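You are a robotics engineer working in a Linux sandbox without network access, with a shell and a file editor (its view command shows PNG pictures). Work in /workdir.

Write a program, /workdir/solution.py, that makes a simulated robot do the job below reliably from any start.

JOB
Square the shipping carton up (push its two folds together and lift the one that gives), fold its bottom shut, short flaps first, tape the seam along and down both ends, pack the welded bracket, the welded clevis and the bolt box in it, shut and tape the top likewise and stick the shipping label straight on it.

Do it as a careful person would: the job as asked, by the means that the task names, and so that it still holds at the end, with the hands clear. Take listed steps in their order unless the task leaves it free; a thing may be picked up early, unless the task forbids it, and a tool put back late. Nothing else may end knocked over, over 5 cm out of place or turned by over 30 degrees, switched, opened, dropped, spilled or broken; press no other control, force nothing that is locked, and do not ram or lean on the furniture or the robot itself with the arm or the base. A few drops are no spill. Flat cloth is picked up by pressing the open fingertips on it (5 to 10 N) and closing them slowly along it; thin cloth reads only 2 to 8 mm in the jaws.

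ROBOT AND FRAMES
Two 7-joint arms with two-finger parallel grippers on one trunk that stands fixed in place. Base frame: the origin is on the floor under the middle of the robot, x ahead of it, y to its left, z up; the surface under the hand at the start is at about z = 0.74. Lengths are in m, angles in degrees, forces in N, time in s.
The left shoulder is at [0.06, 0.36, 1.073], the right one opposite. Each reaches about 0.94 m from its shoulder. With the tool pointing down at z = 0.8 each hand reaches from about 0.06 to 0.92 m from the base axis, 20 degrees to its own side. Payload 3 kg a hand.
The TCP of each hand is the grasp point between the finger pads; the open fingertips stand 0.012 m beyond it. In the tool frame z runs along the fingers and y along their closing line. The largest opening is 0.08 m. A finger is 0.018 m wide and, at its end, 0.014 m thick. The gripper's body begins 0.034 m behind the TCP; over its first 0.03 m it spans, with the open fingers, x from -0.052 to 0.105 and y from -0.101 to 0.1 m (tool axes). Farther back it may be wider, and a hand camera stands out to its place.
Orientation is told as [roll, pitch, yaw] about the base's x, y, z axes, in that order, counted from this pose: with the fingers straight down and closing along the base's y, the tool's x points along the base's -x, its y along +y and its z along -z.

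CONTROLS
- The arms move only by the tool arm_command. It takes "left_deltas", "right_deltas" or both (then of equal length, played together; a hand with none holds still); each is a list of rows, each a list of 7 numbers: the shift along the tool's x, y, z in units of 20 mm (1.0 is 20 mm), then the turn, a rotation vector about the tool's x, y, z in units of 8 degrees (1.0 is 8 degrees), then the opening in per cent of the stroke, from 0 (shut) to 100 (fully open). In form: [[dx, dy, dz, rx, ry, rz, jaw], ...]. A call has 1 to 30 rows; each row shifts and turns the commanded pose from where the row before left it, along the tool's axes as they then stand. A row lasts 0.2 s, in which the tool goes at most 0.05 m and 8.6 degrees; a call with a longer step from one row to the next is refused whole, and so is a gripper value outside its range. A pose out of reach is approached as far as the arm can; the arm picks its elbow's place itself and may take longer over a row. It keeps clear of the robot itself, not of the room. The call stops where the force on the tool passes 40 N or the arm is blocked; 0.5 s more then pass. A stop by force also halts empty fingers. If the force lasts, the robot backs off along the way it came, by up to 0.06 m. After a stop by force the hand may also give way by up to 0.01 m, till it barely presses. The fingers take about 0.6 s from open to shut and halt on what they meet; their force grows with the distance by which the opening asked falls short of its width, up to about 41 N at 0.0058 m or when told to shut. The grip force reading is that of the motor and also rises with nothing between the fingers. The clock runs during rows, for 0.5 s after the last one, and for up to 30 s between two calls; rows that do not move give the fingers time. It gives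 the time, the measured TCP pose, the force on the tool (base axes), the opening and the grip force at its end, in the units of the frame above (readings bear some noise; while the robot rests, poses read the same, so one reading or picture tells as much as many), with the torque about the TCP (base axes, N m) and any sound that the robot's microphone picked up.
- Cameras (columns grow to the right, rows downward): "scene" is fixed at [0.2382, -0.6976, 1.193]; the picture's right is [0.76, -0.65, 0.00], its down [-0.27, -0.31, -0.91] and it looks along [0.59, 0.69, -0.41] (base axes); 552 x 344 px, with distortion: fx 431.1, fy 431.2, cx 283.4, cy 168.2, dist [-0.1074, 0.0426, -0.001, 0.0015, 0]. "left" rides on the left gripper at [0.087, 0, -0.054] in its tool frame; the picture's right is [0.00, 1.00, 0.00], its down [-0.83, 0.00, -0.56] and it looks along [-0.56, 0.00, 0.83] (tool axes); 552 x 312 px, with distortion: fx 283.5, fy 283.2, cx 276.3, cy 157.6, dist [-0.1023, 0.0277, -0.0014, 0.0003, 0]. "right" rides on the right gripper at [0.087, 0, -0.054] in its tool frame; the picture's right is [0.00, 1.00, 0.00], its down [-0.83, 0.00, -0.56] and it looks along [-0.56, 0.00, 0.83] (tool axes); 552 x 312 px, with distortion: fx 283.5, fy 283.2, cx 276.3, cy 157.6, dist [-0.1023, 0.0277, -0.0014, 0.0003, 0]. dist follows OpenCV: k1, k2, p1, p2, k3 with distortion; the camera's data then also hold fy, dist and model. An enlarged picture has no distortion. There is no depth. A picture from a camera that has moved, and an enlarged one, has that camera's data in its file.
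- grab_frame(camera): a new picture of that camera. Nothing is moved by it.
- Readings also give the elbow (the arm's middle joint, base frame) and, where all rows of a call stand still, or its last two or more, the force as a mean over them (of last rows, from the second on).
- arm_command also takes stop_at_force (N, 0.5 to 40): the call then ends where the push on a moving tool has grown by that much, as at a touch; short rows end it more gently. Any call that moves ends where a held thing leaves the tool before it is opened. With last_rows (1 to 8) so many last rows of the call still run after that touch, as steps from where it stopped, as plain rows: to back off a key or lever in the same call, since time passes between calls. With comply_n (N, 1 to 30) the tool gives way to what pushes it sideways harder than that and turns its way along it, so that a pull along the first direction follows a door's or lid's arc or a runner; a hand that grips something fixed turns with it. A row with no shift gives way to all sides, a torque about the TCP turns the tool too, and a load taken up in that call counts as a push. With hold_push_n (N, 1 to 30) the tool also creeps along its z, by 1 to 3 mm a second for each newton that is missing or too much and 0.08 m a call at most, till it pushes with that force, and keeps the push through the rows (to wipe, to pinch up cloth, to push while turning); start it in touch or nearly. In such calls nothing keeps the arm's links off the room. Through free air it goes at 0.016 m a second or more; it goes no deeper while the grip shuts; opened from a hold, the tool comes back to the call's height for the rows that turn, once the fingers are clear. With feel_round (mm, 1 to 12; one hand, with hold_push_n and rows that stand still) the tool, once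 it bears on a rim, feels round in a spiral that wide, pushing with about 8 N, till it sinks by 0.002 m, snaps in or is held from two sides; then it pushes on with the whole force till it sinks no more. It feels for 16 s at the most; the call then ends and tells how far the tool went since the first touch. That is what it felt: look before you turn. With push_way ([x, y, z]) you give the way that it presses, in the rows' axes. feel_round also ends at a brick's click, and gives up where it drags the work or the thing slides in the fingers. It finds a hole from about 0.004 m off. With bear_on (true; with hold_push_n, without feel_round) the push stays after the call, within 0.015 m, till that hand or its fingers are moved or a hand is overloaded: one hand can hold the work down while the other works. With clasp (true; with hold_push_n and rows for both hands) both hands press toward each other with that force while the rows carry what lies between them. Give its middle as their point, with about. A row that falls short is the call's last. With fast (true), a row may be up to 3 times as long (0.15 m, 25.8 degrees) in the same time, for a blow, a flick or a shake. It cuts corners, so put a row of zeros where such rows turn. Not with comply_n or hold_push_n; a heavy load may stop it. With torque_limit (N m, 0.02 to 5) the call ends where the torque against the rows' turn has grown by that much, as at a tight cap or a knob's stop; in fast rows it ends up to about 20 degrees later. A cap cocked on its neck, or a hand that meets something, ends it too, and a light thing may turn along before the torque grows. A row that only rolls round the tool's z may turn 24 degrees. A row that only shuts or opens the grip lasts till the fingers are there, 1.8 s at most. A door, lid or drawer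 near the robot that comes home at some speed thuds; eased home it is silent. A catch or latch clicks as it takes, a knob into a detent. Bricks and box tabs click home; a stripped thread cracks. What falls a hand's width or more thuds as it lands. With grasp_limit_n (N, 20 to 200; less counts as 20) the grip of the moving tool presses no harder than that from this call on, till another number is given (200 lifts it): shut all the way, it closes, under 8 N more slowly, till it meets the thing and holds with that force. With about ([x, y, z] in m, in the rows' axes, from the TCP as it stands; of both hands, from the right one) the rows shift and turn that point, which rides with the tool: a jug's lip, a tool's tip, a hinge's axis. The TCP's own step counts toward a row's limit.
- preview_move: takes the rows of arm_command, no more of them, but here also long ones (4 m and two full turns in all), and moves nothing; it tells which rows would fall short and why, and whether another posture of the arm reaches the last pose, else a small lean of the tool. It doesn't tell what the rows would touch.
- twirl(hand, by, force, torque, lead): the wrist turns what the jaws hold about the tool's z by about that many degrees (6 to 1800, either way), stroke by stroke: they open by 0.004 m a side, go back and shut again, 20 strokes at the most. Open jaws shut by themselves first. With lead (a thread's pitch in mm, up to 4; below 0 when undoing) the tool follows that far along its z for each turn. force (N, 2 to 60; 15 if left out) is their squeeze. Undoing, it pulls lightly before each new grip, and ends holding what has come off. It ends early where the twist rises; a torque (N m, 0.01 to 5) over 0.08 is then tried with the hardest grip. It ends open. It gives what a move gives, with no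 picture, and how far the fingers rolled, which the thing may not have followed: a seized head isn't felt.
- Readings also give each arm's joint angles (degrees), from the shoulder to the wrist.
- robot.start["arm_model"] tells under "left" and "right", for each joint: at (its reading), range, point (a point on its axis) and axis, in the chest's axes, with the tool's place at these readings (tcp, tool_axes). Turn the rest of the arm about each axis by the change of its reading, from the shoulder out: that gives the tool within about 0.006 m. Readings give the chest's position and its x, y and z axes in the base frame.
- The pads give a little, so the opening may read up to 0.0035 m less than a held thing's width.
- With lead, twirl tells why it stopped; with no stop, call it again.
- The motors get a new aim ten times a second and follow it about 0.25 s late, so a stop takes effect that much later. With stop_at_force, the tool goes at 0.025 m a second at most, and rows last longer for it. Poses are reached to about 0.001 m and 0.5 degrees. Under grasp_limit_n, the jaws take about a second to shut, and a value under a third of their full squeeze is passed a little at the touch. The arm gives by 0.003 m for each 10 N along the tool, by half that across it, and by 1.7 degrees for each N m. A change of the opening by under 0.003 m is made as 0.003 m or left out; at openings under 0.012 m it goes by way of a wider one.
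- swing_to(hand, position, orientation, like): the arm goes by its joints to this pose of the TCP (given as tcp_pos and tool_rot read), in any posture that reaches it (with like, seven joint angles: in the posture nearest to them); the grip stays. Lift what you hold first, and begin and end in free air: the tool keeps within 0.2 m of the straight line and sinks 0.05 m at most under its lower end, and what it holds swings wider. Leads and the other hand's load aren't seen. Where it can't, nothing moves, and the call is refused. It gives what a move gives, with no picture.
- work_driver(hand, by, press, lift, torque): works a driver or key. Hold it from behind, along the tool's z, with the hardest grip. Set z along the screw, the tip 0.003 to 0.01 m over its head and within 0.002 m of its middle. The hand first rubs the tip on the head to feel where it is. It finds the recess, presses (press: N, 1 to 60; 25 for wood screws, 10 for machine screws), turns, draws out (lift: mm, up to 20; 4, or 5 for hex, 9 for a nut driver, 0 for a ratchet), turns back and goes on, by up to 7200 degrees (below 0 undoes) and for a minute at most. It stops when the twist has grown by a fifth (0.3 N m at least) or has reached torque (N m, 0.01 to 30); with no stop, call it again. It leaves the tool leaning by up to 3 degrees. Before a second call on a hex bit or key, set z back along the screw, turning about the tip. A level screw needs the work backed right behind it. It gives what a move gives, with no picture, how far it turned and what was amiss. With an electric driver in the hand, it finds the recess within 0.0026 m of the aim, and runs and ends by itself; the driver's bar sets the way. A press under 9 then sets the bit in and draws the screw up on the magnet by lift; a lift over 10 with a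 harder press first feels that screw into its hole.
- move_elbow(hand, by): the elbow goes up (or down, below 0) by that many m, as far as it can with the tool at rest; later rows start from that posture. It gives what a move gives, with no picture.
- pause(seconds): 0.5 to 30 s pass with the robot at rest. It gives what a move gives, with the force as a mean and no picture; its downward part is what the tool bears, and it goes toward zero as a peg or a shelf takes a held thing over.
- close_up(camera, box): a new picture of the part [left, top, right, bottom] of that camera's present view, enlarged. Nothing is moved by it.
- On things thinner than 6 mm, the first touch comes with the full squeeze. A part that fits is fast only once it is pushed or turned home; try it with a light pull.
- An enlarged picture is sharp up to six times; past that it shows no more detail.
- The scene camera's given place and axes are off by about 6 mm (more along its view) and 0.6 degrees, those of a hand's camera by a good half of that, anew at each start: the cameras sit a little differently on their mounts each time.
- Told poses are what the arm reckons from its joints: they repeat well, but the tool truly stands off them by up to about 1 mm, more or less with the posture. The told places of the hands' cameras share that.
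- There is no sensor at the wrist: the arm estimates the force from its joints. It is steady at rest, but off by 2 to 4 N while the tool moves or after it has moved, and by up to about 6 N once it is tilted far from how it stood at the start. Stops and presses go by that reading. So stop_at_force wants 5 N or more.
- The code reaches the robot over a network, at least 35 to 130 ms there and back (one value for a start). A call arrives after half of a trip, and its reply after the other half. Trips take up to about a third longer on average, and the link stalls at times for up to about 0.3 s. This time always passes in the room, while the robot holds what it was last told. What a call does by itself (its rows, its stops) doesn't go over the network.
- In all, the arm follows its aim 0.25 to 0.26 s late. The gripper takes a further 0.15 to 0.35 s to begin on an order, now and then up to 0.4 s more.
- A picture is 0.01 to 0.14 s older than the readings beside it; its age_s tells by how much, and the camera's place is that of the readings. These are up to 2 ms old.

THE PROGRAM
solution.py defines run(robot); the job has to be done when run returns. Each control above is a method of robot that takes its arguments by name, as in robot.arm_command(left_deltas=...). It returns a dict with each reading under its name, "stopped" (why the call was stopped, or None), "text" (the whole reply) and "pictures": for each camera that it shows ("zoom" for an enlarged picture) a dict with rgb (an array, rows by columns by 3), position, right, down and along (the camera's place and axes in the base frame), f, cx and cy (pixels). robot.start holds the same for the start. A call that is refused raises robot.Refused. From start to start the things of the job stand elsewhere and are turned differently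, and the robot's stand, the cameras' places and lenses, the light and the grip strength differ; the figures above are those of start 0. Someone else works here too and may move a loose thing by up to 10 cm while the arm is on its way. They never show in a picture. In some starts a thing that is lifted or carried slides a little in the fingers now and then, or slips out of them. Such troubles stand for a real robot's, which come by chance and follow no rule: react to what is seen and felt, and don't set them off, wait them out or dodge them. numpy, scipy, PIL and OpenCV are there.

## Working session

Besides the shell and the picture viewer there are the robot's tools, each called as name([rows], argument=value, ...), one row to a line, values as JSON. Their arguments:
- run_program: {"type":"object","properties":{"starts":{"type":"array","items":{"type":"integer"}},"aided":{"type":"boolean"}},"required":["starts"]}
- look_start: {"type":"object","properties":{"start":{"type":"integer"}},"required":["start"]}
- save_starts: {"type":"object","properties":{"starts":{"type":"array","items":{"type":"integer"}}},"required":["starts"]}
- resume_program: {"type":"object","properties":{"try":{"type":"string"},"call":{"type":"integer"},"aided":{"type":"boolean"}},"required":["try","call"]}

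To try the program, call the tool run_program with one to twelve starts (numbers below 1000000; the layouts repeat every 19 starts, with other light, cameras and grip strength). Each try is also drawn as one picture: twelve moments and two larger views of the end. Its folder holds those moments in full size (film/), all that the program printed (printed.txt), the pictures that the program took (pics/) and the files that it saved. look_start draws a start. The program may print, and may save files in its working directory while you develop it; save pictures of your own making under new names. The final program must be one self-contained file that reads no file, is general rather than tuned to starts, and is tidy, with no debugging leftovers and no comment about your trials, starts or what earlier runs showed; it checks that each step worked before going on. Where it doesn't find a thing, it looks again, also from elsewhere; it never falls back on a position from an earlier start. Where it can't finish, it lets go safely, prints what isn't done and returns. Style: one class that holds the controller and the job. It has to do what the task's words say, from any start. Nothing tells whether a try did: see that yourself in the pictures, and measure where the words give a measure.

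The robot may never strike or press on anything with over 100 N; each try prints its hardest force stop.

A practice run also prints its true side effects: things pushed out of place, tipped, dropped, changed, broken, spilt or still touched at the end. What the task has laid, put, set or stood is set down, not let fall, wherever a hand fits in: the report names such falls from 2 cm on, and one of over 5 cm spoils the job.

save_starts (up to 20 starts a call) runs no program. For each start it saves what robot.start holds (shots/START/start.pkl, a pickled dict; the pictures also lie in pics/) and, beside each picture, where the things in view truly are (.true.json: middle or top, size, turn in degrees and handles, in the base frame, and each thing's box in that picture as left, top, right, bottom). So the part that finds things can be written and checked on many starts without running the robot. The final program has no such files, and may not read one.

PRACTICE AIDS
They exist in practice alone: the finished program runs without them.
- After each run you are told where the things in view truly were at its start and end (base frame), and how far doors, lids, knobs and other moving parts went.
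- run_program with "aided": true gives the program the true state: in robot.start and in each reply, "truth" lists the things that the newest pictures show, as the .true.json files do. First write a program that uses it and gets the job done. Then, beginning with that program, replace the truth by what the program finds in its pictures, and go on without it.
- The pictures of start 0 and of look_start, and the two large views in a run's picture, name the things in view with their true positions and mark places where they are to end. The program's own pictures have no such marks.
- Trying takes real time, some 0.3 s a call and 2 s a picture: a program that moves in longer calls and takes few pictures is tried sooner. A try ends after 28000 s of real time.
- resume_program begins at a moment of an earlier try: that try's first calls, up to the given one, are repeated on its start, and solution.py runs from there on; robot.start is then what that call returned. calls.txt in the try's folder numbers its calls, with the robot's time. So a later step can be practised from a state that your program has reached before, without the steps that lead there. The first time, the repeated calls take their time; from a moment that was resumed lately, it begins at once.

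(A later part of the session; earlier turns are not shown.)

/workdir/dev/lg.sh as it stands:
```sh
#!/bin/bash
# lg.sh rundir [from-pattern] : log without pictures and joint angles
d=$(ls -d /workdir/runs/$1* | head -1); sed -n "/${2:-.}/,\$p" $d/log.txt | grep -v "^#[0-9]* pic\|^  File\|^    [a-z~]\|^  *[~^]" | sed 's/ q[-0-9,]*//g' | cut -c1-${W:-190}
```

resume_program(try="049_start57", call=79, aided=true)

```text
start 57: the program ran to its end; ended at 208 s after 28 calls; force stops 1, the hardest at 43 N; side effects: dp carton back bottom is still touched; dp carton front bottom is still touched; picture: runs/053_start57/film.png
truly, at the start (base frame, m): shipping carton middle [0.73, -0.075, 0.742], turned -90.0 degrees; welded bracket middle [0.712, 0.127, 0.759], turned -101.0 degrees; shipping carton inside top [0.685, -0.075, 0.818], turned -90.0 degrees; welded clevis middle [0.706, 0.284, 0.759], turned 32.0 degrees; bolt box middle [0.587, 0.106, 0.756], turned 147.0 degrees; shipping label middle [0.82, 0.14, 0.815], turned -90.0 degrees; shipping carton back bottom flap middle [0.641, -0.225, 0.751], turned to 0.0 degrees (shut 90.0, open 0.0); shipping carton front bottom flap middle [0.641, -0.075, 0.742], turned to 0.0 degrees (shut 90.0, open 0.0); shipping carton right bottom flap middle [0.645, -0.26, 0.744], turned to -0.0 degrees (shut 90.0, open 0.0); shipping carton left bottom flap middle [0.645, -0.04, 0.748], turned to 0.0 degrees (shut 90.0, open 0.0); shipping carton back wall middle [0.73, -0.225, 0.751], turned to 178.0 degrees (shut 90.0, open 0.0); shipping carton right wall middle [0.73, -0.26, 0.744], turned to 2.0 degrees (shut 90.0, open 0.0); shipping carton left wall middle [0.73, -0.04, 0.748], turned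 to 2.0 degrees (shut 90.0, open 0.0); shipping carton back top flap middle [0.819, -0.225, 0.751], turned to 0.0 degrees (shut 90.0, open 0.0); shipping carton front top flap middle [0.819, -0.075, 0.742], turned to 0.0 degrees (shut 90.0, open 0.0); shipping carton left top flap middle [0.815, -0.04, 0.748], turned to 0.0 degrees (shut 90.0, open 0.0)
truly, at the end (base frame, m): shipping carton middle [0.628, -0.27, 0.866], turned -11.0 degrees; welded bracket middle [0.578, 0.45, 0.759], turned -160.0 degrees; shipping carton inside top [0.642, -0.195, 0.911], turned -11.0 degrees; welded clevis middle [0.706, 0.284, 0.759], turned 32.0 degrees; bolt box middle [0.58, 0.271, 0.756], turned -160.0 degrees; shipping label middle [0.82, 0.14, 0.815], turned -90.0 degrees; shipping carton back bottom flap middle [0.656, -0.125, 0.955], turned to 8.9 degrees (shut 90.0, open 0.0); shipping carton front bottom flap middle [0.629, -0.265, 0.955], turned to 8.6 degrees (shut 90.0, open 0.0); shipping carton back wall middle [0.657, -0.119, 0.866], turned to 90.1 degrees (shut 90.0, open 0.0); shipping carton right bottom flap middle [0.717, -0.209, 0.925], turned to 72.7 degrees (shut 90.0, open 0.0); shipping carton left bottom flap middle [0.568, -0.181, 0.925], turned to 72.2 degrees (shut 90.0, open 0.0); shipping carton left wall middle [0.533, -0.174, 0.866], turned to 89.9 degrees (shut 90.0, open 0.0); shipping carton back top flap middle [0.657, -0.12, 0.778], turned to 0.6 degrees (shut 90.0, open 0.0); shipping carton front top flap middle [0.628, -0.27, 0.778], turned to 0.2 degrees (shut 90.0, open 0.0); shipping carton left top flap middle [0.533, -0.174, 0.782], turned to 0.0 degrees (shut 90.0, open 0.0); red tape gun middle [0.744, -0.456, 0.769], turned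 10.0 degrees
truly, parts that move: shipping carton back bottom flap turns from 90 (shut) to 0 (open) degrees: 0 at the start, -1.4 to 31.4 on the way, 8.9 at the end; shipping carton front bottom flap turns from 90 (shut) to 0 (open) degrees: 0 at the start, -1.3 to 8.6 on the way, 8.6 at the end; shipping carton right bottom flap turns from 90 (shut) to 0 (open) degrees: -0 at the start, -0 to 117.9 on the way, 72.7 at the end; shipping carton left bottom flap turns from 90 (shut) to 0 (open) degrees: 0 at the start, 0 to 117.4 on the way, 72.2 at the end; shipping carton back wall turns from 90 (shut) to 0 (open) degrees: 178 at the start, 90 to 178 on the way, 90.1 at the end; shipping carton right wall turns from 90 (shut) to 0 (open) degrees: 2 at the start, 2 to 90 on the way, 89.9 at the end; shipping carton left wall turns from 90 (shut) to 0 (open) degrees: 2 at the start, 2 to 90 on the way, 89.9 at the end; shipping carton back top flap turns from 90 (shut) to 0 (open) degrees: 0 at the start, -1.1 to 1.5 on the way, 0.6 at the end
RuntimeError: stopped in row 10 (right hand): the force on the tool passed its limit at 43 N (the re
```

```bash
cd /workdir; dev/lg.sh 053 "^#101"
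```

```text
#101 194 shut_longs/travel L 668,-58,1086 F0,-0,-0 w79.5 R 639,-221,1047 F1,-1,1 w80.0
#102 196 fold_bottom/shut_longs L 665,-78,985 F0,0,-0 w79.5 R 639,-221,977 F0,-0,1 w80.0
#103 198 fold_bottom/shut_longs R 639,-221,911 F3,-1,5 w80.0
#104 201 fold_bottom/shut_longs L 658,-126,969 F1,6,2 w79.5
#105 203 fold_bottom/shut_longs R 639,-221,1039 F0,-1,-0 w80.0
#106 206 fold_bottom/shut_longs R 625,-299,986 F1,-2,-1 w80.0
#107 208 fold_bottom/shut_longs R 634,-278,986 F-0,-4,-1 w80.0 !! stopped in row 10 (right hand): the force on the tool passed its limit at 43 N (the readings are from after the stop); the c
Traceback (most recent call last):
RuntimeError: stopped in row 10 (right hand): the force on the tool passed its limit at 43 N (the readings are from after the stop); the commanded pose is now the measured one
```

```bash
cd /workdir; ls; wc -l src/*
```

```text
__pycache__
dev
out
pics
runs
shots
solution.py
src
start0
  185 src/a_geometry.py
  128 src/b_motion.py
  197 src/c_vision.py
   97 src/d_find.py
  106 src/e_parts.py
  405 src/f_job.py
 1118 total
```

```bash
cd /workdir; cat src/a_geometry.py src/b_motion.py
```

```text
"""Makes up a shipping carton, packs it, seals it and labels it, with two arms and their hand cameras.

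A pose is (position, rotation matrix) of a TCP in the base frame; lengths are in m, angles in degrees.
Things are found by fitting the outline of a few convex solids to a colour in the pictures.
"""
import cv2
import numpy as np
from scipy.spatial.transform import Rotation

UP = np.array([0.0, 0.0, 1.0])
SIGN = {"left": 1, "right": -1}
OTHER = {"left": "right", "right": "left"}
TOOL_DOWN = np.diag([-1.0, 1.0, -1.0])
CAMERA_PLACE = np.array([0.087, 0.0, -0.054])
CAMERA_TILT = 34.0
TABLE = 0.74

# The carton: hinge lines, board, and the height of its middle on open flaps and on its shut bottom.
LENGTH, WIDTH, FLAP, BOARD = 0.22, 0.15, 0.075, 0.0035
SHORT_HINGE, LONG_HINGE = 0.047, 0.051
ON_FLAPS, ON_BOTTOM = TABLE + 0.126, TABLE + 0.052

# The tape gun: where it is gripped (its own frame), and its roller and blade from there (tool x, y).
GUN_GRIP = np.array([-0.053, -0.017, 0.029])
ROLLER, BLADE = np.array([-0.195, -0.0335]), np.array([-0.1845, -0.0085])

# The label is three stiff panels long; the feeder's place is that of the label's middle on it.
PANEL, LABEL_HEIGHT = 0.038, 0.075

# The parts: the width that is gripped, and the TCP's height for a deep grip and for one by the very top.
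PARTS = {"bracket": (0.006, 0.768, 0.783), "clevis": (0.027, 0.768, 0.784), "bolt box": (0.045, 0.762, 0.777)}

# Colours as (log red/green, log blue/green) against the table's grey.
TINTS = {"card": (0.17, -0.25), "tape": (0.45, -0.72), "gun": (0.8, 0.0),
         "bracket": (-0.42, 0.52), "clevis": (0.16, -0.95), "bolt box": (-0.42, -0.28)}


def cos(degrees):
    return np.cos(np.radians(degrees))


def sin(degrees):
    return np.sin(np.radians(degrees))


def way(azimuth):
    return np.array([cos(azimuth), sin(azimuth), 0.0])


def bearing(vector):
    return np.degrees(np.arctan2(vector[1], vector[0]))


def wrap(angle, period=360.0):
    return (angle + period / 2) % period - period / 2


def turn(axis, degrees):
    return Rotation.from_rotvec(axis * np.radians(degrees)).as_matrix()


def axes(x, z):
    return np.column_stack([x, np.cross(z, x), z])


def hand(azimuth, lean=0.0):
    """Fingers down with the camera toward azimuth; the wrist then leans toward the camera's side."""
    return turn(way(azimuth + 90), lean) @ axes(way(azimuth), -UP)


def touch(rotation, point, normal, finger=0, half_opening=0.04):
    """The pose whose fingertips (or the one finger +1 or -1) just meet a face with this outward normal."""
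    x, y, _ = np.tanh(8 * rotation.T @ normal)
    tip = [-0.009 * x, finger * (half_opening + 0.007) - abs(finger) * 0.007 * y, 0.012]
    return point - rotation @ tip, rotation


def shifted(pose, vector):
    return pose[0] + vector, pose[1]


def raised(pose, height):
    return shifted(pose, UP * height)


def clasp(centre, azimuth, gap, roll, lean):
    """Both hands' poses with their fingertips gap to either side of centre, rolled about the line between them."""
    return [touch(turn(way(azimuth), roll) @ hand(azimuth + (0 if sign * lean > 0 else 180), lean),
                  centre + sign * gap * way(azimuth), sign * way(azimuth)) for sign in SIGN.values()]


def on_flap(hinge, outward, angle, radius, gap):
    """A point gap off the outer face of a flap that is turned inward by angle, and that face's normal."""
    normal = outward * cos(angle) + UP * sin(angle)
    return hinge + radius * (UP * cos(angle) - outward * sin(angle)) + normal * (BOARD / 2 + gap), normal


def pinch(hinge, heading, pitch, short):
    """Fingers that close in an upright plane, pitched down, with their tips short of a label's first hinge."""
    along = way(heading) * cos(pitch) - UP * sin(pitch)
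    return hinge - (short + 0.012) * along, axes(way(heading + 90), along)


def viewpoint(target, azimuth, tilt, distance):
    """The pose whose camera looks at target from that side, tilted that far from straight above."""
    rotation = hand(azimuth, tilt - CAMERA_TILT)
    return target + distance * (way(azimuth) * sin(tilt) + UP * cos(tilt)) - rotation @ CAMERA_PLACE, rotation


def block(xs, ys, zs):
    return np.array([(x, y, z) for x in xs for y in ys for z in zs], float)


def disc(x, y, radius, zs):
    return np.array([(x + radius * cos(a), y + radius * sin(a), z) for a in range(0, 360, 20) for z in zs])


def placed(solids, place, height=TABLE):
    """The solids put at place = (x, y, heading, ...)."""
    rotation = turn(UP, place[2])
    return [solid @ rotation.T + [place[0], place[1], height] for solid in solids]


def carton_shape(shear, flaps, lower):
    """Walls and flaps about the carton's middle; flaps (far, left, near, right) and lower are turned inward."""
    end, side = way(0) * LENGTH / 2, way(shear) * WIDTH / 2
    corners = [end - side, end + side, side - end, -end - side, end - side]
    solids = []
    for k, (a, b) in enumerate(zip(corners, corners[1:])):
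        length, hinge = np.linalg.norm(b - a), (SHORT_HINGE, LONG_HINGE)[k % 2]
        along = (b - a) / length
        out = np.cross(along, UP)
        solids.append(a + block((0, length), (0, BOARD), (-hinge, hinge)) @ [along, out, UP])
        flap = block((0.003, length - 0.003), (-BOARD / 2, BOARD / 2), (0, FLAP))
        for up, angle in ((UP, flaps[k]), (-UP, lower)):
            frame = [along, out * cos(angle) + up * sin(angle), up * cos(angle) - out * sin(angle)]
            solids.append(a + up * hinge + out * BOARD / 2 + flap @ frame)
    return solids


def lying_carton(place):
    """The carton on a long wall; place is (x, y, heading, shear), and a shear of 2 degrees is flat."""
    solids = [solid @ turn(way(0), 90).T for solid in carton_shape(place[3], (0, 0, 0, 0), 0)]
    return placed(solids, place, TABLE + BOARD + WIDTH / 2 * sin(place[3]))


def lug(ys):
    outline = [(-0.022, 0.0045), (0.022, 0.0045)] + [(0.0137 * cos(a), 0.027 + 0.0137 * sin(a)) for a in range(20, 161, 35)]
    return np.array([(x, y, z) for x, z in outline for y in ys])


SHAPES = {
    "bracket": [block((-0.04, 0.04), (-0.025, 0.025), (0, 0.006)), block((-0.04, 0.04), (-0.003, 0.003), (0, 0.038))],
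    "clevis": [block((-0.033, 0.033), (-0.024, 0.024), (0, 0.0045)), lug((-0.0135, -0.008)), lug((0.008, 0.0135))],
    "bolt box": [block((-0.035, 0.035), (-0.0225, 0.0225), (0, 0.032))],
    "gun": [np.vstack([block((-0.1515, -0.024), (-0.0272, -0.0072), (0.015, 0.0425)),
                       block((-0.1515, -0.024), (-0.0247, -0.0097), (0.0125, 0.045))]),
            disc(0.0365, 0.0095, 0.0363, (0.053, 0.055))],
    "feeder": [block((-0.0237, 0.084), (-0.0587, 0.0587), (0, 0.0715))],
    "label": [block((-1.5 * PANEL, 1.5 * PANEL), (-PANEL, PANEL), (0, 0.0003))],
}

# Boxes round the carton: lying, on its flaps, and on its bottom with the long flaps spread.
CARTON_BOUNDS = {None: [block((-0.187, 0.187), (-0.127, 0.127), (0, 0.012))],
                 ON_FLAPS: [block((-0.116, 0.116), (-0.081, 0.081), (0, 0.254))],
                 ON_BOTTOM: [block((-0.116, 0.116), (-0.081, 0.081), (0, 0.18)), block((-0.11, 0.11), (-0.153, 0.153), (0, 0.125))]}


def hand_shape(opening):
    """Two fingers, body, camera, the box opposite the camera, and wrist, in the tool frame."""
    half = opening / 2
    fingers = [np.vstack([block((-0.009, 0.009), (s * half, s * (half + 0.014)), [0.012]),
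                          block((-0.011, 0.011), (s * half, s * (half + 0.028)), [-0.034])]) for s in (1, -1)]
    return fingers + [block((-0.022, 0.022), (-0.101, 0.101), (-0.105, -0.034)),
                      block((0.07, 0.105), (-0.014, 0.014), (-0.072, -0.036)),
                      block((-0.052, -0.02), (-0.022, 0.022), (-0.08, -0.042)),
                      disc(0, 0, 0.055, (-0.26, -0.105))]


def hand_points(opening):
    """Points all over the hand, in the tool frame."""
    shares = np.linspace(0, 1, 9)[:, None, None, None]
    return np.vstack([(shares * solid[:, None] + (1 - shares) * solid).reshape(-1, 3) for solid in hand_shape(opening)[:5]])


class Packer:
    """The controller and the job."""

    def __init__(self, robot):
        self.robot = robot
        self.state = robot.start
        self.aim = {side: self.pose(side) for side in SIGN}
        self.jaw = {side: 100.0 for side in SIGN}
        self.mount = {side: np.zeros(6) for side in SIGN}
        self.grey = {}
        self.front_edge, self.left_edge = 0.5, 0.62
        self.places = {}
        self.level = None

    # ------------------------------------------------------------------ moving

    def pose(self, side):
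        rotation = Rotation.from_euler("xyz", self.state[side + "_tool_rot"], degrees=True).as_matrix()
        return np.array(self.state[side + "_tcp_pos"]), rotation @ TOOL_DOWN

    def force(self, side):
        return np.array(self.state[side + "_force"])

    def move(self, routes, step=0.045, **options):
        """Plays each hand's poses together, in rows of at most step; True if a touch that was asked for ended it."""
        rows = {side: [] for side in routes}
        for poses in zip(*routes.values()):
            legs = {}
            for side, (position, rotation) in zip(routes, poses):
                start, facing = self.aim[side]
                legs[side] = position - start, Rotation.from_matrix(facing.T @ rotation).as_rotvec(), facing
                self.aim[side] = position, rotation
            count = int(np.ceil(max(max(np.linalg.norm(shift) / step, np.linalg.norm(spin) / np.radians(8.4), 0.5)
                                    for shift, spin, _ in legs.values()) - 1e-6))
            for side, (shift, spin, facing) in legs.items():
                for i in range(count):
                    local = (facing @ Rotation.from_rotvec(spin * i / count).as_matrix()).T @ shift
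                    rows[side].append([*(local / count / 0.02).tolist(), *(np.degrees(spin) / count / 8).tolist(),
                                       float(self.jaw[side])])
        for first in range(0, max(map(len, rows.values())), 30):
            self.state = self.robot.arm_command(**{side + "_deltas": rows[side][first:first + 30] for side in rows}, **options)
            if self.state["stopped"] or "out of reach" in self.state["text"]:
                short = max(np.linalg.norm(self.pose(side)[0] - self.aim[side][0]) for side in routes)
                self.aim.update({side: self.pose(side) for side in routes})
                if self.state["stopped"] and "stop_at_force" in options:
                    return True
                if self.state["stopped"] or short > 0.01:
                    raise RuntimeError(self.state["stopped"] or "a pose is out of reach")
        return False

    def go(self, side, *poses, jaw=None, **options):
        if jaw is not None:
            self.jaw[side] = jaw
        return self.move({side: poses}, **options)

    def go_both(self, *pairs, jaw=None, **options):
        if jaw is not None:
            self.jaw = dict.fromkeys(SIGN, jaw)
        return self.move(dict(zip(SIGN, zip(*pairs))), **options)

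    def shift(self, side, vector, **options):
        return self.go(side, shifted(self.aim[side], vector), **options)

    def grip(self, side, jaw):
        self.go(side, self.aim[side], jaw=jaw)
        return self.state[side + "_width"]

    @staticmethod
    def wrist_angle(side, rotation):
        """The camera's azimuth, counted on within the range that this wrist turns through."""
        middle = 180 - 55 * SIGN[side]
        return middle + wrap(bearing(rotation[:, 0]) - middle)

    def reaches(self, side, pose, margin=0.0):
        arm = pose[0] - 0.207 * pose[1][:, 2] - [0.06, 0.36 * SIGN[side], 1.073]
        twist = self.wrist_angle(side, pose[1]) - bearing(arm) - (180 - 45 * SIGN[side])
        return np.linalg.norm(arm) < 0.785 - margin and abs(twist) < 145

    def travel(self, goals, height=1.05, **options):
        """Up to a free height, across while the wrist turns the way it can, and on to each goal."""
        routes = {}
        for side, goal in goals.items():
            start = self.aim[side]
            first, last = (raised(pose, max(0.0, height - pose[0][2])) for pose in (start, goal))
            begin, end = self.wrist_angle(side, start[1]), self.wrist_angle(side, goal[1])
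            spin = Rotation.from_matrix(turn(UP, begin - end) @ goal[1] @ start[1].T).as_rotvec()
            across = [(first[0] + (last[0] - first[0]) * t,
                       turn(UP, (end - begin) * t) @ Rotation.from_rotvec(spin * t).as_matrix() @ start[1]) for t in (0.5, 1)]
            routes[side] = [first, *across, goal]
        self.move(routes, **options)

    def rest(self, *sides):
        """Takes the hands out of the way and their elbows back up."""
        spots = {side: (np.array([0.5, 0.42 * SIGN[side], 1.07]), hand(180)) for side in sides}
        spots = {side: spot for side, spot in spots.items() if np.linalg.norm(spot[0] - self.aim[side][0]) > 0.01}
        if spots:
            self.travel(spots)
        for side in sides:
            if abs(self.state[side + "_joint angles"][2]) > 25:
                self.state = self.robot.swing_to(hand=side, position=spots[side][0].tolist(), orientation=[0.0, 0.0, 0.0],
                                                 like=[-8.0, -15.0, 0.0, 135.0, 0.0, 60.0, -8.0])
                self.aim[side] = self.pose(side)

    def press(self, side, pose, force):
        """Sinks from a pose that is in touch till the hand presses down with about this force."""
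        depth = 0.0
        for _ in range(3):
            missing = force - self.force(side)[2]
            if abs(missing) < 2:
                break
            depth = np.clip(depth + missing / 2400, -0.012, 0.014)
            self.go(side, raised(pose, -depth), step=0.003)

    def view_pose(self, side, target, azimuth, tilt, distance):
        """A viewpoint on target; where it is too far for the arm, a more slanting one from nearer the shoulder."""
        target = np.array([*target, TABLE][:3])
        toward = azimuth + wrap(bearing([0.06, 0.36 * SIGN[side]] - target[:2]) - azimuth)
        for share in np.arange(0, 1.01, 0.05):
            pose = viewpoint(target, azimuth + (toward - azimuth) * share, tilt + 35 * share, distance + 0.15 * share)
            if self.reaches(side, pose, 0.01):
                break
        return pose

    def look(self, height=1.05, **wishes):
        """Views for each hand's (target, azimuth, tilt, distance)."""
        self.travel({side: self.view_pose(side, *wish) for side, wish in wishes.items()}, height)
        return [self.shoot(side) for side in wishes]
```

```bash
cd /workdir; cat src/f_job.py
```

```text
    # ------------------------------------------------------------------ squaring the carton up

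    def repeat(self, action, done, tries=3):
        """Does the action till done() finds that it has worked."""
        reason = "it has no effect"
        for _ in range(tries):
            try:
                action()
            except RuntimeError as trouble:
                reason = str(trouble)
                self.let_go()
            if done():
                return
        raise RuntimeError(reason)

    def let_go(self):
        """Opens the hands a little and draws them up from whatever they touch."""
        for side in SIGN:
            self.aim[side] = self.pose(side)
            self.grip(side, min(100, self.state[side + "_width"] / 0.0008 + 25))
        self.go_both(*[[shifted(self.aim[side], -0.02 * self.aim[side][1][:, 2]) for side in SIGN]], step=0.01)
        self.go_both([raised(self.aim[side], max(0.0, 1.03 - self.aim[side][0][2])) for side in SIGN], step=0.03)

    def work_spot(self):
        """Where the upright carton is worked on: in reach of both hands, and with room for its flaps by the feeder."""
        feeder = np.vstack(placed(SHAPES["feeder"], self.places["feeder"]))
        return np.array([max(0.65, self.front_edge + 0.085), np.clip(feeder[:, 1].min() - 0.15, -0.27, -0.18), -10.0])

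    def lay_out(self):
        """Draws the flat carton straight before the robot, where both hands reach its folds."""
        goal = np.array([self.front_edge + 0.085, max(self.places["carton"][1], -0.32), -90.0])
        self.clear_parts(max(goal[1] + 0.36, self.work_spot()[1] + 0.28))
        for _ in range(6):
            place = self.find_lying()
            miss = goal - place[:3]
            if np.abs(miss[:2]).max() < 0.015 and abs(miss[2]) < 7:
                return
            # The card only turns with the fingertips while it slides, so a short way is given a bow.
            bow = np.array([0.0, np.clip(abs(miss[2]) * 0.003 - np.hypot(*miss[:2]) / 2, 0.0, 0.05)])
            poses = [(np.array([*(place[:2] + miss[:2] * 1.07 * share + bow * sin(180 * share)), TABLE + 0.018]),
                      hand(place[2] + miss[2] * 1.15 * share + 270)) for share in np.linspace(0, 1, 12)]
            self.rest("left")
            self.jaw["right"] = 100
            self.travel({"right": raised(poses[0], 0.02)}, 0.9)
            self.go("right", poses[0], step=0.004)
            self.go("right", *poses[1:], step=0.01)
            self.shift("right", UP * 0.05, step=0.02)
        raise RuntimeError("the flat carton can't be drawn into reach")

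    def open_tube(self):
        """Pushes the folds together, lifts the right one and takes it over the top, well past square."""
        x, y, heading, shear = self.places["carton"]
        along, shear = way(heading), max(shear, 2.0)
        fold = np.array([x, y, TABLE]) - along * (LENGTH + WIDTH * cos(shear)) / 2

        def poses(angle, squeeze):
            away = max(0.0, 0.041 - 0.058 * cos(angle) / sin(angle)) - squeeze * max(0.0, cos(angle))
            leave = np.clip((angle - 95) / 25, 0, 1)
            left = fold - along * (0.008 + away + 0.1 * leave) + UP * (0.014 + 0.12 * leave ** 2)
            right = fold + along * (LENGTH + 0.0105) + UP * 0.014 + (WIDTH - squeeze) * (along * cos(angle) + UP * sin(angle))
            return (left, hand(heading + 180, 6)), (right, hand(heading, 6))

        self.jaw = dict.fromkeys(SIGN, 60)
        self.travel({side: raised(pose, 0.05) for side, pose in zip(SIGN, poses(shear, -0.007))}, 0.98)
        if self.go_both(poses(shear, -0.007), stop_at_force=12):
            raise RuntimeError("a finger came down on the carton")
        self.go_both(poses(shear, 0.0))
        angle, squeeze = shear, 0.0
        schedule = [(2, 12), (2.5, 22), (5, 24), (10, 24), (15, 22), (20, 20), (27, 16), (34, 14),
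                    *[(goal, 13) for goal in range(41, 98, 7)], (103, 12), (111, 10), (120, 8), (130, 6), (138, 5), (110, 5), (95, 4)]
        for goal, force in schedule:
            if goal < shear:
                continue
            push = self.force("right") @ (along * cos(angle) + UP * sin(angle))
            harder = np.clip((force - push) / 2200, -0.006, 0.008)
            self.go_both(*[poses(angle + (goal - angle) * t, squeeze + harder * t) for t in (0.25, 0.5, 0.75, 1)])
            angle, squeeze = goal, squeeze + harder
            if angle == 34 and np.linalg.norm(self.pose("right")[0] - self.pose("left")[0]) > 0.377:
                self.go_both(*[poses(back, squeeze) for back in np.linspace(34, 2, 12)], poses(2, -0.007), step=0.01)
                raise RuntimeError("the fold doesn't give")
        self.shift("right", along * 0.005 + UP * 0.03, step=0.005)

    def stand_up(self):
        """Clasps the lying tube by its ends and stands it on its top flaps."""
        x, y, heading, _ = self.places["carton"]
        start = np.array([x, y, TABLE + 0.085])
        ahead = self.front_edge + 0.105
        end = np.array([ahead, max(self.work_spot()[1], 0.26 - np.sqrt(0.765 ** 2 - (ahead - 0.08) ** 2)), ON_FLAPS - 0.0005])
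        high = [1, 1, 0] * end + UP * 0.915

        def hold(centre, gap, roll, azimuth=90):
            return clasp(centre, azimuth, gap, roll, 48)

        self.jaw = dict.fromkeys(SIGN, 70)
        self.travel(dict(zip(SIGN, hold(start + UP * 0.06, 0.144, -45, heading + 180))), 0.98)
        self.go_both(hold(start, 0.129, -45, heading + 180))
        self.go_both(hold(start, 0.108, -45, heading + 180), step=0.003)
        self.go_both(hold(start + UP * 0.09, 0.108, -45, heading + 180), hold(high, 0.108, -45), step=0.02)
        self.go_both(*[hold(high, 0.108, roll) for roll in range(-39, 46, 6)])
        self.go_both(hold(end, 0.108, 45), step=0.01)
        self.level, self.places["carton"] = ON_FLAPS, np.array([ahead - 0.007, end[1], -90.0, 90.0])
        self.go_both(hold(end, 0.134, 45), step=0.005)
        self.go_both(hold(end + UP * 0.15, 0.154, 0))

    def square_up(self):
        self.lay_out()
        self.repeat(self.open_tube, lambda: self.find_lying()[3] > 70)
        self.stand_up()

    # ------------------------------------------------------------------ folding the flaps

    def on_short(self, sign, angle, gap, radius=0.052, y=0.0):
        return on_flap(self.at(sign * (LENGTH + BOARD) / 2, y, SHORT_HINGE - LONG_HINGE), sign * way(self.heading), angle, radius, gap)

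    def on_long(self, sign, angle, gap, radius, x=0.0):
        return on_flap(self.at(x, sign * (WIDTH + BOARD) / 2), sign * way(self.heading + 90), angle, radius, gap)

    def push_long(self, sign, angle, gap=0.0):
        """The pose that pushes the left (+1) or right (-1) long flap to this angle."""
        rotation = hand(self.heading + 90 * sign, np.interp(angle, (-30, 0), (35, 52)))
        return touch(rotation, *self.on_long(sign, angle, gap, np.interp(angle, (0, 40), (0.069, 0.052))))

    def crease_both_shorts(self):
        """Folds both short flaps of the crosswise tube well over at once, so that they stay leaning in."""
        def poses(angle, gap=0.0):
            rotations = {sign: hand(self.heading + 22 - 90 * sign) for sign in (-1, 1)}
            return [touch(rotation, *self.on_short(sign, angle, gap), -np.sign(sign * rotation[:, 1] @ way(self.heading)))
                    for sign, rotation in rotations.items()]

        self.jaw = dict.fromkeys(SIGN, 100)
        self.travel(dict(zip(SIGN, poses(0, 0.013))), 1.07)
        self.go_both(poses(0), step=0.01)
        self.go_both(*[poses(angle) for angle in range(5, 121, 5)])
        self.go_both(*[poses(angle, 0.003) for angle in range(111, 54, -8)])
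        self.go_both([raised(pose, 0.08) for pose in poses(55, 0.003)])

    def turn_carton(self):
        """Pinches the near long flap and slides the tube round to the work spot, its seam pointing away."""
        start, goal = self.places["carton"][:3], self.work_spot()
        arm = -way(start[2] + 90) * (WIDTH + BOARD) / 2
        steps = [start, (start[0], goal[1], start[2]), *np.linspace((start[0], goal[1], start[2]), (start[0], *goal[1:]), 17), goal]
        poses = [(np.array([x, y, 0.972]) + turn(UP, heading - start[2]) @ arm, hand(heading)) for x, y, heading in steps]
        self.rest("left")
        self.jaw["right"] = 40
        self.travel({"right": raised(poses[0], 0.05)})
        self.go("right", poses[0], step=0.02)
        self.grip("right", 0)
        self.go("right", *poses[1:], step=0.01)
        self.places["carton"] = np.array([*goal, 90.0])
        self.grip("right", 60)
        self.shift("right", UP * 0.07)

    def shut_longs(self, start):
        """Holds the short flaps down, folds the long ones over them and leaves the left hand holding both."""
        between = hand(self.heading - 90)
        self.jaw = dict.fromkeys(SIGN, 100)
        self.travel({"left": raised(self.push_long(1, start, 0.03), 0.1), "right": (self.at(0, -0.04, 0.13), between)})
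        self.go_both((self.push_long(1, start, 0.01), (self.at(0, -0.04, 0.06), between)), step=0.02)
        self.go("right", (self.at(0, -0.04, -0.008), between), step=0.008)
        self.go("left", *[self.push_long(1, angle) for angle in np.arange(start, 41, 4)])
        self.shift("right", UP * 0.13, step=0.02)
        self.go("right", raised(self.push_long(-1, start, 0.03), 0.1), self.push_long(-1, start, 0.025), step=0.025)
        self.go("right", *[self.push_long(-1, angle) for angle in np.arange(start, 41, 4)], step=0.008)
        self.go_both(*[(self.push_long(1, angle), self.push_long(-1, angle)) for angle in range(43, 94, 5)])
        self.grip("right", 60)
        self.press("right", self.push_long(-1, 93), 10)
        self.go("left", *[self.push_long(1, angle, 0.003) for angle in (80, 65, 50, 35, 18)])
        self.go("left", raised(self.push_long(1, 18, 0.01), 0.02), jaw=0)
        slanted = hand(self.heading + 150, 25)
        finger = np.sign(slanted[:, 1] @ way(self.heading + 90))
        self.go("left", *[touch(slanted, *self.on_long(1, angle, gap, 0.056, -0.07), finger, 0)
                          for angle, gap in [(18, 0.012), *((angle, 0) for angle in range(18, 89, 5))]])
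        across = self.at(-0.075, 0, 0.002) - slanted @ [0.009, 0, 0.012], slanted
        self.go("left", raised(across, 0.001), jaw=45, step=0.005)
        self.press("left", across, 11)
        self.shift("right", [0, -0.02, 0.1], step=0.02)

    def fold_bottom(self):
        self.find_standing(0, 0)
        self.crease_both_shorts()
        self.find_standing(58, 0)
        self.turn_carton()
        self.find_standing(58, 0)
        self.shut_longs(0)

    def crease_each_short(self):
        """Folds the short flaps of the packed carton well over in turn, while the left hand holds its rim."""
        def pose(sign, angle, gap=0.0):
            return touch(hand(self.heading + 180), *self.on_short(sign, angle, gap, np.interp(angle, (0, 50), (0.066, 0.052)), -0.025))

        rim = touch(hand(self.heading + 90, 45), self.at(0, 0.074, 0.002), UP)
        self.jaw = {"left": 5, "right": 60}
        self.travel({"left": raised(rim, 0.01)})
        self.go("left", raised(rim, -0.009), step=0.004)
        for sign in (-1, 1):
            self.travel({"right": pose(sign, 0, 0.012)}, 0.96)
            self.go("right", *[pose(sign, angle) for angle in range(0, 121, 5)])
            self.go("right", *[pose(sign, angle, 0.004) for angle in range(107, 54, -13)])
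        self.go_both([raised(self.aim[side], 0.1) for side in SIGN])

    def raise_longs(self):
        """Brings the spread long flaps upright, from where they spring back only a little."""
        def poses(outward, gap=0.0):
            if outward < 35:
                return [touch(hand(self.heading + 90 * sign, 35), *self.on_long(sign, -outward, gap, 0.066)) for sign in (1, -1)]
            rotations = {sign: hand(self.heading + 90 * sign, 35) for sign in (1, -1)}
            return [(self.on_long(sign, -outward, -BOARD / 2, FLAP)[0] + sign * way(self.heading + 90) * (gap - 0.001)
                     - rotation @ [-0.009, 0, 0.003], rotation) for sign, rotation in rotations.items()]

        self.jaw = dict.fromkeys(SIGN, 80)
        self.travel(dict(zip(SIGN, poses(78, 0.013))), 0.97, step=0.03)
        self.go_both(*[poses(outward) for outward in np.linspace(78, 0, 20)])
        self.go_both(*[poses(outward, outward / 4400) for outward in np.linspace(6, 35, 6)])
        self.go_both([raised(pose, 0.08) for pose in poses(35, 0.008)])

    def fold_top(self):
        self.find_standing(0, -78)
        self.rest("left", "right")
        self.crease_each_short()
        self.raise_longs()
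        self.find_standing(60, -27)
        self.shut_longs(-32)

    # ------------------------------------------------------------------ taping

    def gun_pose(self, x, h, pitch, normal=90, force=0.0, point=ROLLER, y=0.0):
        """The pose that puts a point of the gun at (x, h) over the seam and presses with force against the normal."""
        outward = np.array([cos(normal), sin(normal)])
        frame = np.array([[-sin(pitch), cos(pitch)], [cos(pitch), sin(pitch)]])
        lever = frame @ point
        across = np.array([-lever[1], lever[0]])
        give = force * (0.00042 * outward + 0.022 * across * (across @ outward))
        x, h = np.array([x, h]) - give - lever
        return self.at(x, y, h + 0.0005), axes(UP * cos(pitch) - way(self.heading) * sin(pitch), way(self.heading + 90))

    def take_gun(self):
        """Grips the gun by its handle and lifts it; gives the grasp."""
        x, y, heading = self.find("gun", "right")
        grasp = np.array([x, y, TABLE]) + turn(UP, heading) @ GUN_GRIP, hand(heading + 180)
        self.jaw["right"] = 100
        self.travel({"right": raised(grasp, 0.06)}, 0.92)
        self.go("right", grasp, stop_at_force=12)
        self.grip("right", 0)
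        self.shift("right", UP * 0.2, step=0.03)
        return grasp

    def draw_tape(self):
        """Rolls the tape up the far end, along the seam and down the near end, and cuts it there."""
        gun = self.gun_pose
        self.go("right", (self.at(-0.03, -0.22) * [1, 1, 0] + UP * 1.03, gun(0, 0, 60)[1]), gun(0.135, 0.08, 5, y=-0.1),
                gun(0.14, 0.03, -5))
        self.go("right", gun(0.135, -0.07, -10), gun(0.1235, -0.07, -10, 0, 8), step=0.008)
        self.go("right", gun(0.1235, -0.002, -10, 0, 8), step=0.008)
        self.go("right", *[gun(0.111 + 0.0125 * cos(a), 0.0125 * sin(a), -10, a, 6) for a in range(10, 91, 10)], step=0.008)
        self.go("right", gun(0.09, 0.012, -8, 90, 8), gun(0, 0.012, 0, 90, 8), step=0.008)
        self.shift("left", UP * 0.03, step=0.01)
        hold = touch(hand(self.heading + 90, 45), *self.on_long(1, 90, 0, 0.027))
        self.go("left", shifted(self.aim["left"], way(self.heading + 90) * 0.06), raised(hold, 0.03), jaw=100)
        self.go("left", raised(hold, -0.001), step=0.01)
        self.press("left", hold, 15)
        self.go("right", gun(-0.05, 0.012, 10, 90, 8), gun(-0.107, 0.012, 20, 90, 8), step=0.008)
        self.go("right", gun(-0.115, 0.013, 25), gun(-0.127, 0.008, 35), gun(-0.132, -0.006, 48), gun(-0.132, -0.02, 48), step=0.008)
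        self.go("right", gun(-0.118, -0.02, 48), step=0.008)
        self.go("right", gun(-0.118, -0.06, 48), step=0.008)
        for pitch in (41, 33):
            self.go("right", gun(-0.1135, -0.035, pitch, 180, 6, BLADE), step=0.008)
        self.go("right", gun(-0.16, -0.05, 33), gun(-0.17, 0.05, 10), step=0.012)
        self.shift("left", UP * 0.08)
        self.go("right", gun(-0.05, 0.08, 0), gun(-0.05, 0.08, 0, y=-0.15),
                (self.at(-0.03, -0.22) * [1, 1, 0] + UP * 1.03, gun(0, 0, 60)[1]))

    def return_gun(self, grasp):
        self.go("right", raised(grasp, 0.22), raised(grasp, 0.02))
        self.go("right", raised(grasp, -0.002), stop_at_force=10)
        self.grip("right", 100)
        self.shift("right", UP * 0.15)

    def tape(self):
        self.find_standing(90, 90, ["right"])
        grasp = self.take_gun()
        self.draw_tape()
        self.return_gun(grasp)
        self.find_standing(90, 90)

    # ------------------------------------------------------------------ packing

    def flip(self):
        """Clasps the carton by its long walls and turns it end over end onto its taped bottom."""
        goal = self.work_spot()
        start = self.at(0, 0) * [1, 1, 0] + UP * 0.845
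        high, end = np.array([*goal[:2], 0.94]), np.array([*goal[:2], 0.827])

        def hold(centre, gap, roll, heading=goal[2]):
            return clasp(centre, heading + 90, gap, -roll, np.interp(roll, (0, 90, 120, 180), (-60, -80, -90, -135)))

        self.rest("left", "right")
        self.jaw = dict.fromkeys(SIGN, 60)
        self.travel({side: (self.at(0, 0.22 * sign, 0.12), hand(180 + 55 * sign)) for side, sign in SIGN.items()})
        self.go_both(hold(start + UP * 0.15, 0.14, 0, self.heading), hold(start, 0.095, 0, self.heading))
        self.go_both(hold(start, 0.072, 0, self.heading), step=0.003)
        self.go_both(hold(start + UP * 0.05, 0.072, 0, self.heading), hold(high, 0.072, 0), step=0.02)
        self.go_both(*[hold(high, 0.072, roll) for roll in range(5, 181, 5)])
        self.go_both(hold(end + UP * 0.02, 0.072, 180), step=0.015)
        self.go_both(hold(end - UP * 0.004, 0.072, 180), step=0.003, stop_at_force=6)
        self.level, self.places["carton"] = ON_BOTTOM, np.array([*goal, 90.0])
        self.go_both([shifted(self.aim[side], way(goal[2] + 90) * 0.028 * sign) for side, sign in SIGN.items()], step=0.005)
        self.go_both(hold(end + UP * 0.15, 0.13, 180))

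    def spread(self):
        """Bends both long flaps far out, so that a hand can come down on the rim."""
        def poses(outward, gap=0.0):
            contacts = {sign: self.on_long(sign, -outward, -BOARD - gap, 0.058) for sign in (1, -1)}
            return [touch(hand(self.heading + 90 * sign, 22), point, -normal) for sign, (point, normal) in contacts.items()]

        self.jaw = dict.fromkeys(SIGN, 80)
        self.travel(dict(zip(SIGN, poses(0, 0.012))), 0.98, step=0.03)
        self.go_both(*[poses(outward) for outward in range(0, 146, 5)])
        self.go_both(*[poses(outward) for outward in range(138, 84, -7)])
        self.go_both([raised(pose, 0.08) for pose in poses(89)])

    def put_in(self, name):
        """Brings a part into the right hand's reach, takes it and lowers it into its corner of the carton."""
        for _ in range(4):
            self.find(name, "left" if self.places[name][1] > 0.15 else "right")
            if self.best_grasp("right", name, self.places[name], True) is None:
                self.relay(name, self.places["carton"][1] + 0.28)
                continue
            self.rest("left")
            if self.pick("right", name, True) is not None:
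                break
        else:
            raise RuntimeError(f"the {name} can't be brought into reach")
        x, y, azimuth = {"bracket": (0.046, 0.029, 180), "clevis": (0.044, -0.033, 180), "bolt box": (-0.046, 0, 0)}[name]
        pose = self.at(x, y, -0.036), hand(self.heading + azimuth)
        self.travel({"right": raised(pose, 0.12)}, 0.97, step=0.03)
        self.go("right", raised(pose, 0.03), step=0.02)
        self.go("right", pose, step=0.004)
        self.grip("right", (PARTS[name][0] + 0.01) / 0.0008)
        self.shift("right", UP * 0.17, step=0.03)
        del self.places[name]

    def turn_over(self):
        self.flip()
        self.find_standing(0, 0)
        self.spread()

    def pack(self):
        for name in PARTS:
            self.find_standing(0, -78)
            self.put_in(name)

    # ------------------------------------------------------------------ labelling

    def label(self):
        """Peels the label off its feeder, lays it along the seam, far end first, and presses it on."""
        self.rest("right")
        place = self.find("feeder", "left")
        heading = place[2]
        hinge = np.array([place[0], place[1], TABLE + LABEL_HEIGHT + 0.001]) - way(heading) * PANEL / 2
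        grasp = pinch(hinge, heading, 36, 0.022)
        self.jaw["left"] = 60
        self.travel({"left": shifted(grasp, -way(heading) * 0.07 + UP * 0.06)})
        self.go("left", shifted(grasp, -way(heading) * 0.05), step=0.02)
        self.go("left", grasp, step=0.01)
        self.grip("left", 0)
        self.go("left", *[shifted(grasp, -way(heading) * back + UP * up) for back, up in ((0.005, 0.02), (0.015, 0.05), (0.03, 0.12))], step=0.01)

        def lay(slope):
            hinge = self.at(1.5 * PANEL, 0, 0.002) + 2 * PANEL * (UP * sin(slope) - way(self.heading) * cos(slope))
            return pinch(hinge, self.heading, np.interp(slope, (0, 50), (55, 33)), 0.026)

        self.go("left", raised(lay(50), 0.06))
        self.go("left", raised(lay(50), 0.01), step=0.02)
        self.go("left", *[lay(slope) for slope in range(50, -1, -5)], step=0.005)
        self.grip("left", 12)
        self.shift("left", -0.036 * self.aim["left"][1][:, 2], step=0.004)
        self.shift("left", [-0.03, 0, 0.06])
        self.rest("left")
        self.jaw["right"] = 50
        for panel in (1, 0, -1):
            pad = touch(hand(self.heading + 180), self.at(panel * PANEL, 0, 0.002), UP)
            self.travel({"right": raised(pad, 0.006)}, 0.88, step=0.02)
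            self.go("right", raised(pad, -0.004), step=0.002)
        self.shift("right", UP * 0.05, step=0.02)

    def steps(self):
        return [("look round", self.survey), ("square the carton up", self.square_up),
                ("fold the bottom shut", self.fold_bottom), ("tape the bottom", self.tape),
                ("turn the carton over", self.turn_over), ("pack the parts", self.pack),
                ("fold the top shut", self.fold_top), ("tape the top", self.tape), ("stick the label on", self.label)]

    def work(self):
        steps = self.steps()
        for index, (_, step) in enumerate(steps):
            try:
                step()
            except (RuntimeError, self.robot.Refused) as trouble:
                print(f"Stopped, since {trouble}. Not done: " + ", ".join(name for name, _ in steps[index:]))
                self.let_go()
                break
        self.rest("left", "right")


def run(robot):
    Packer(robot).work()
```

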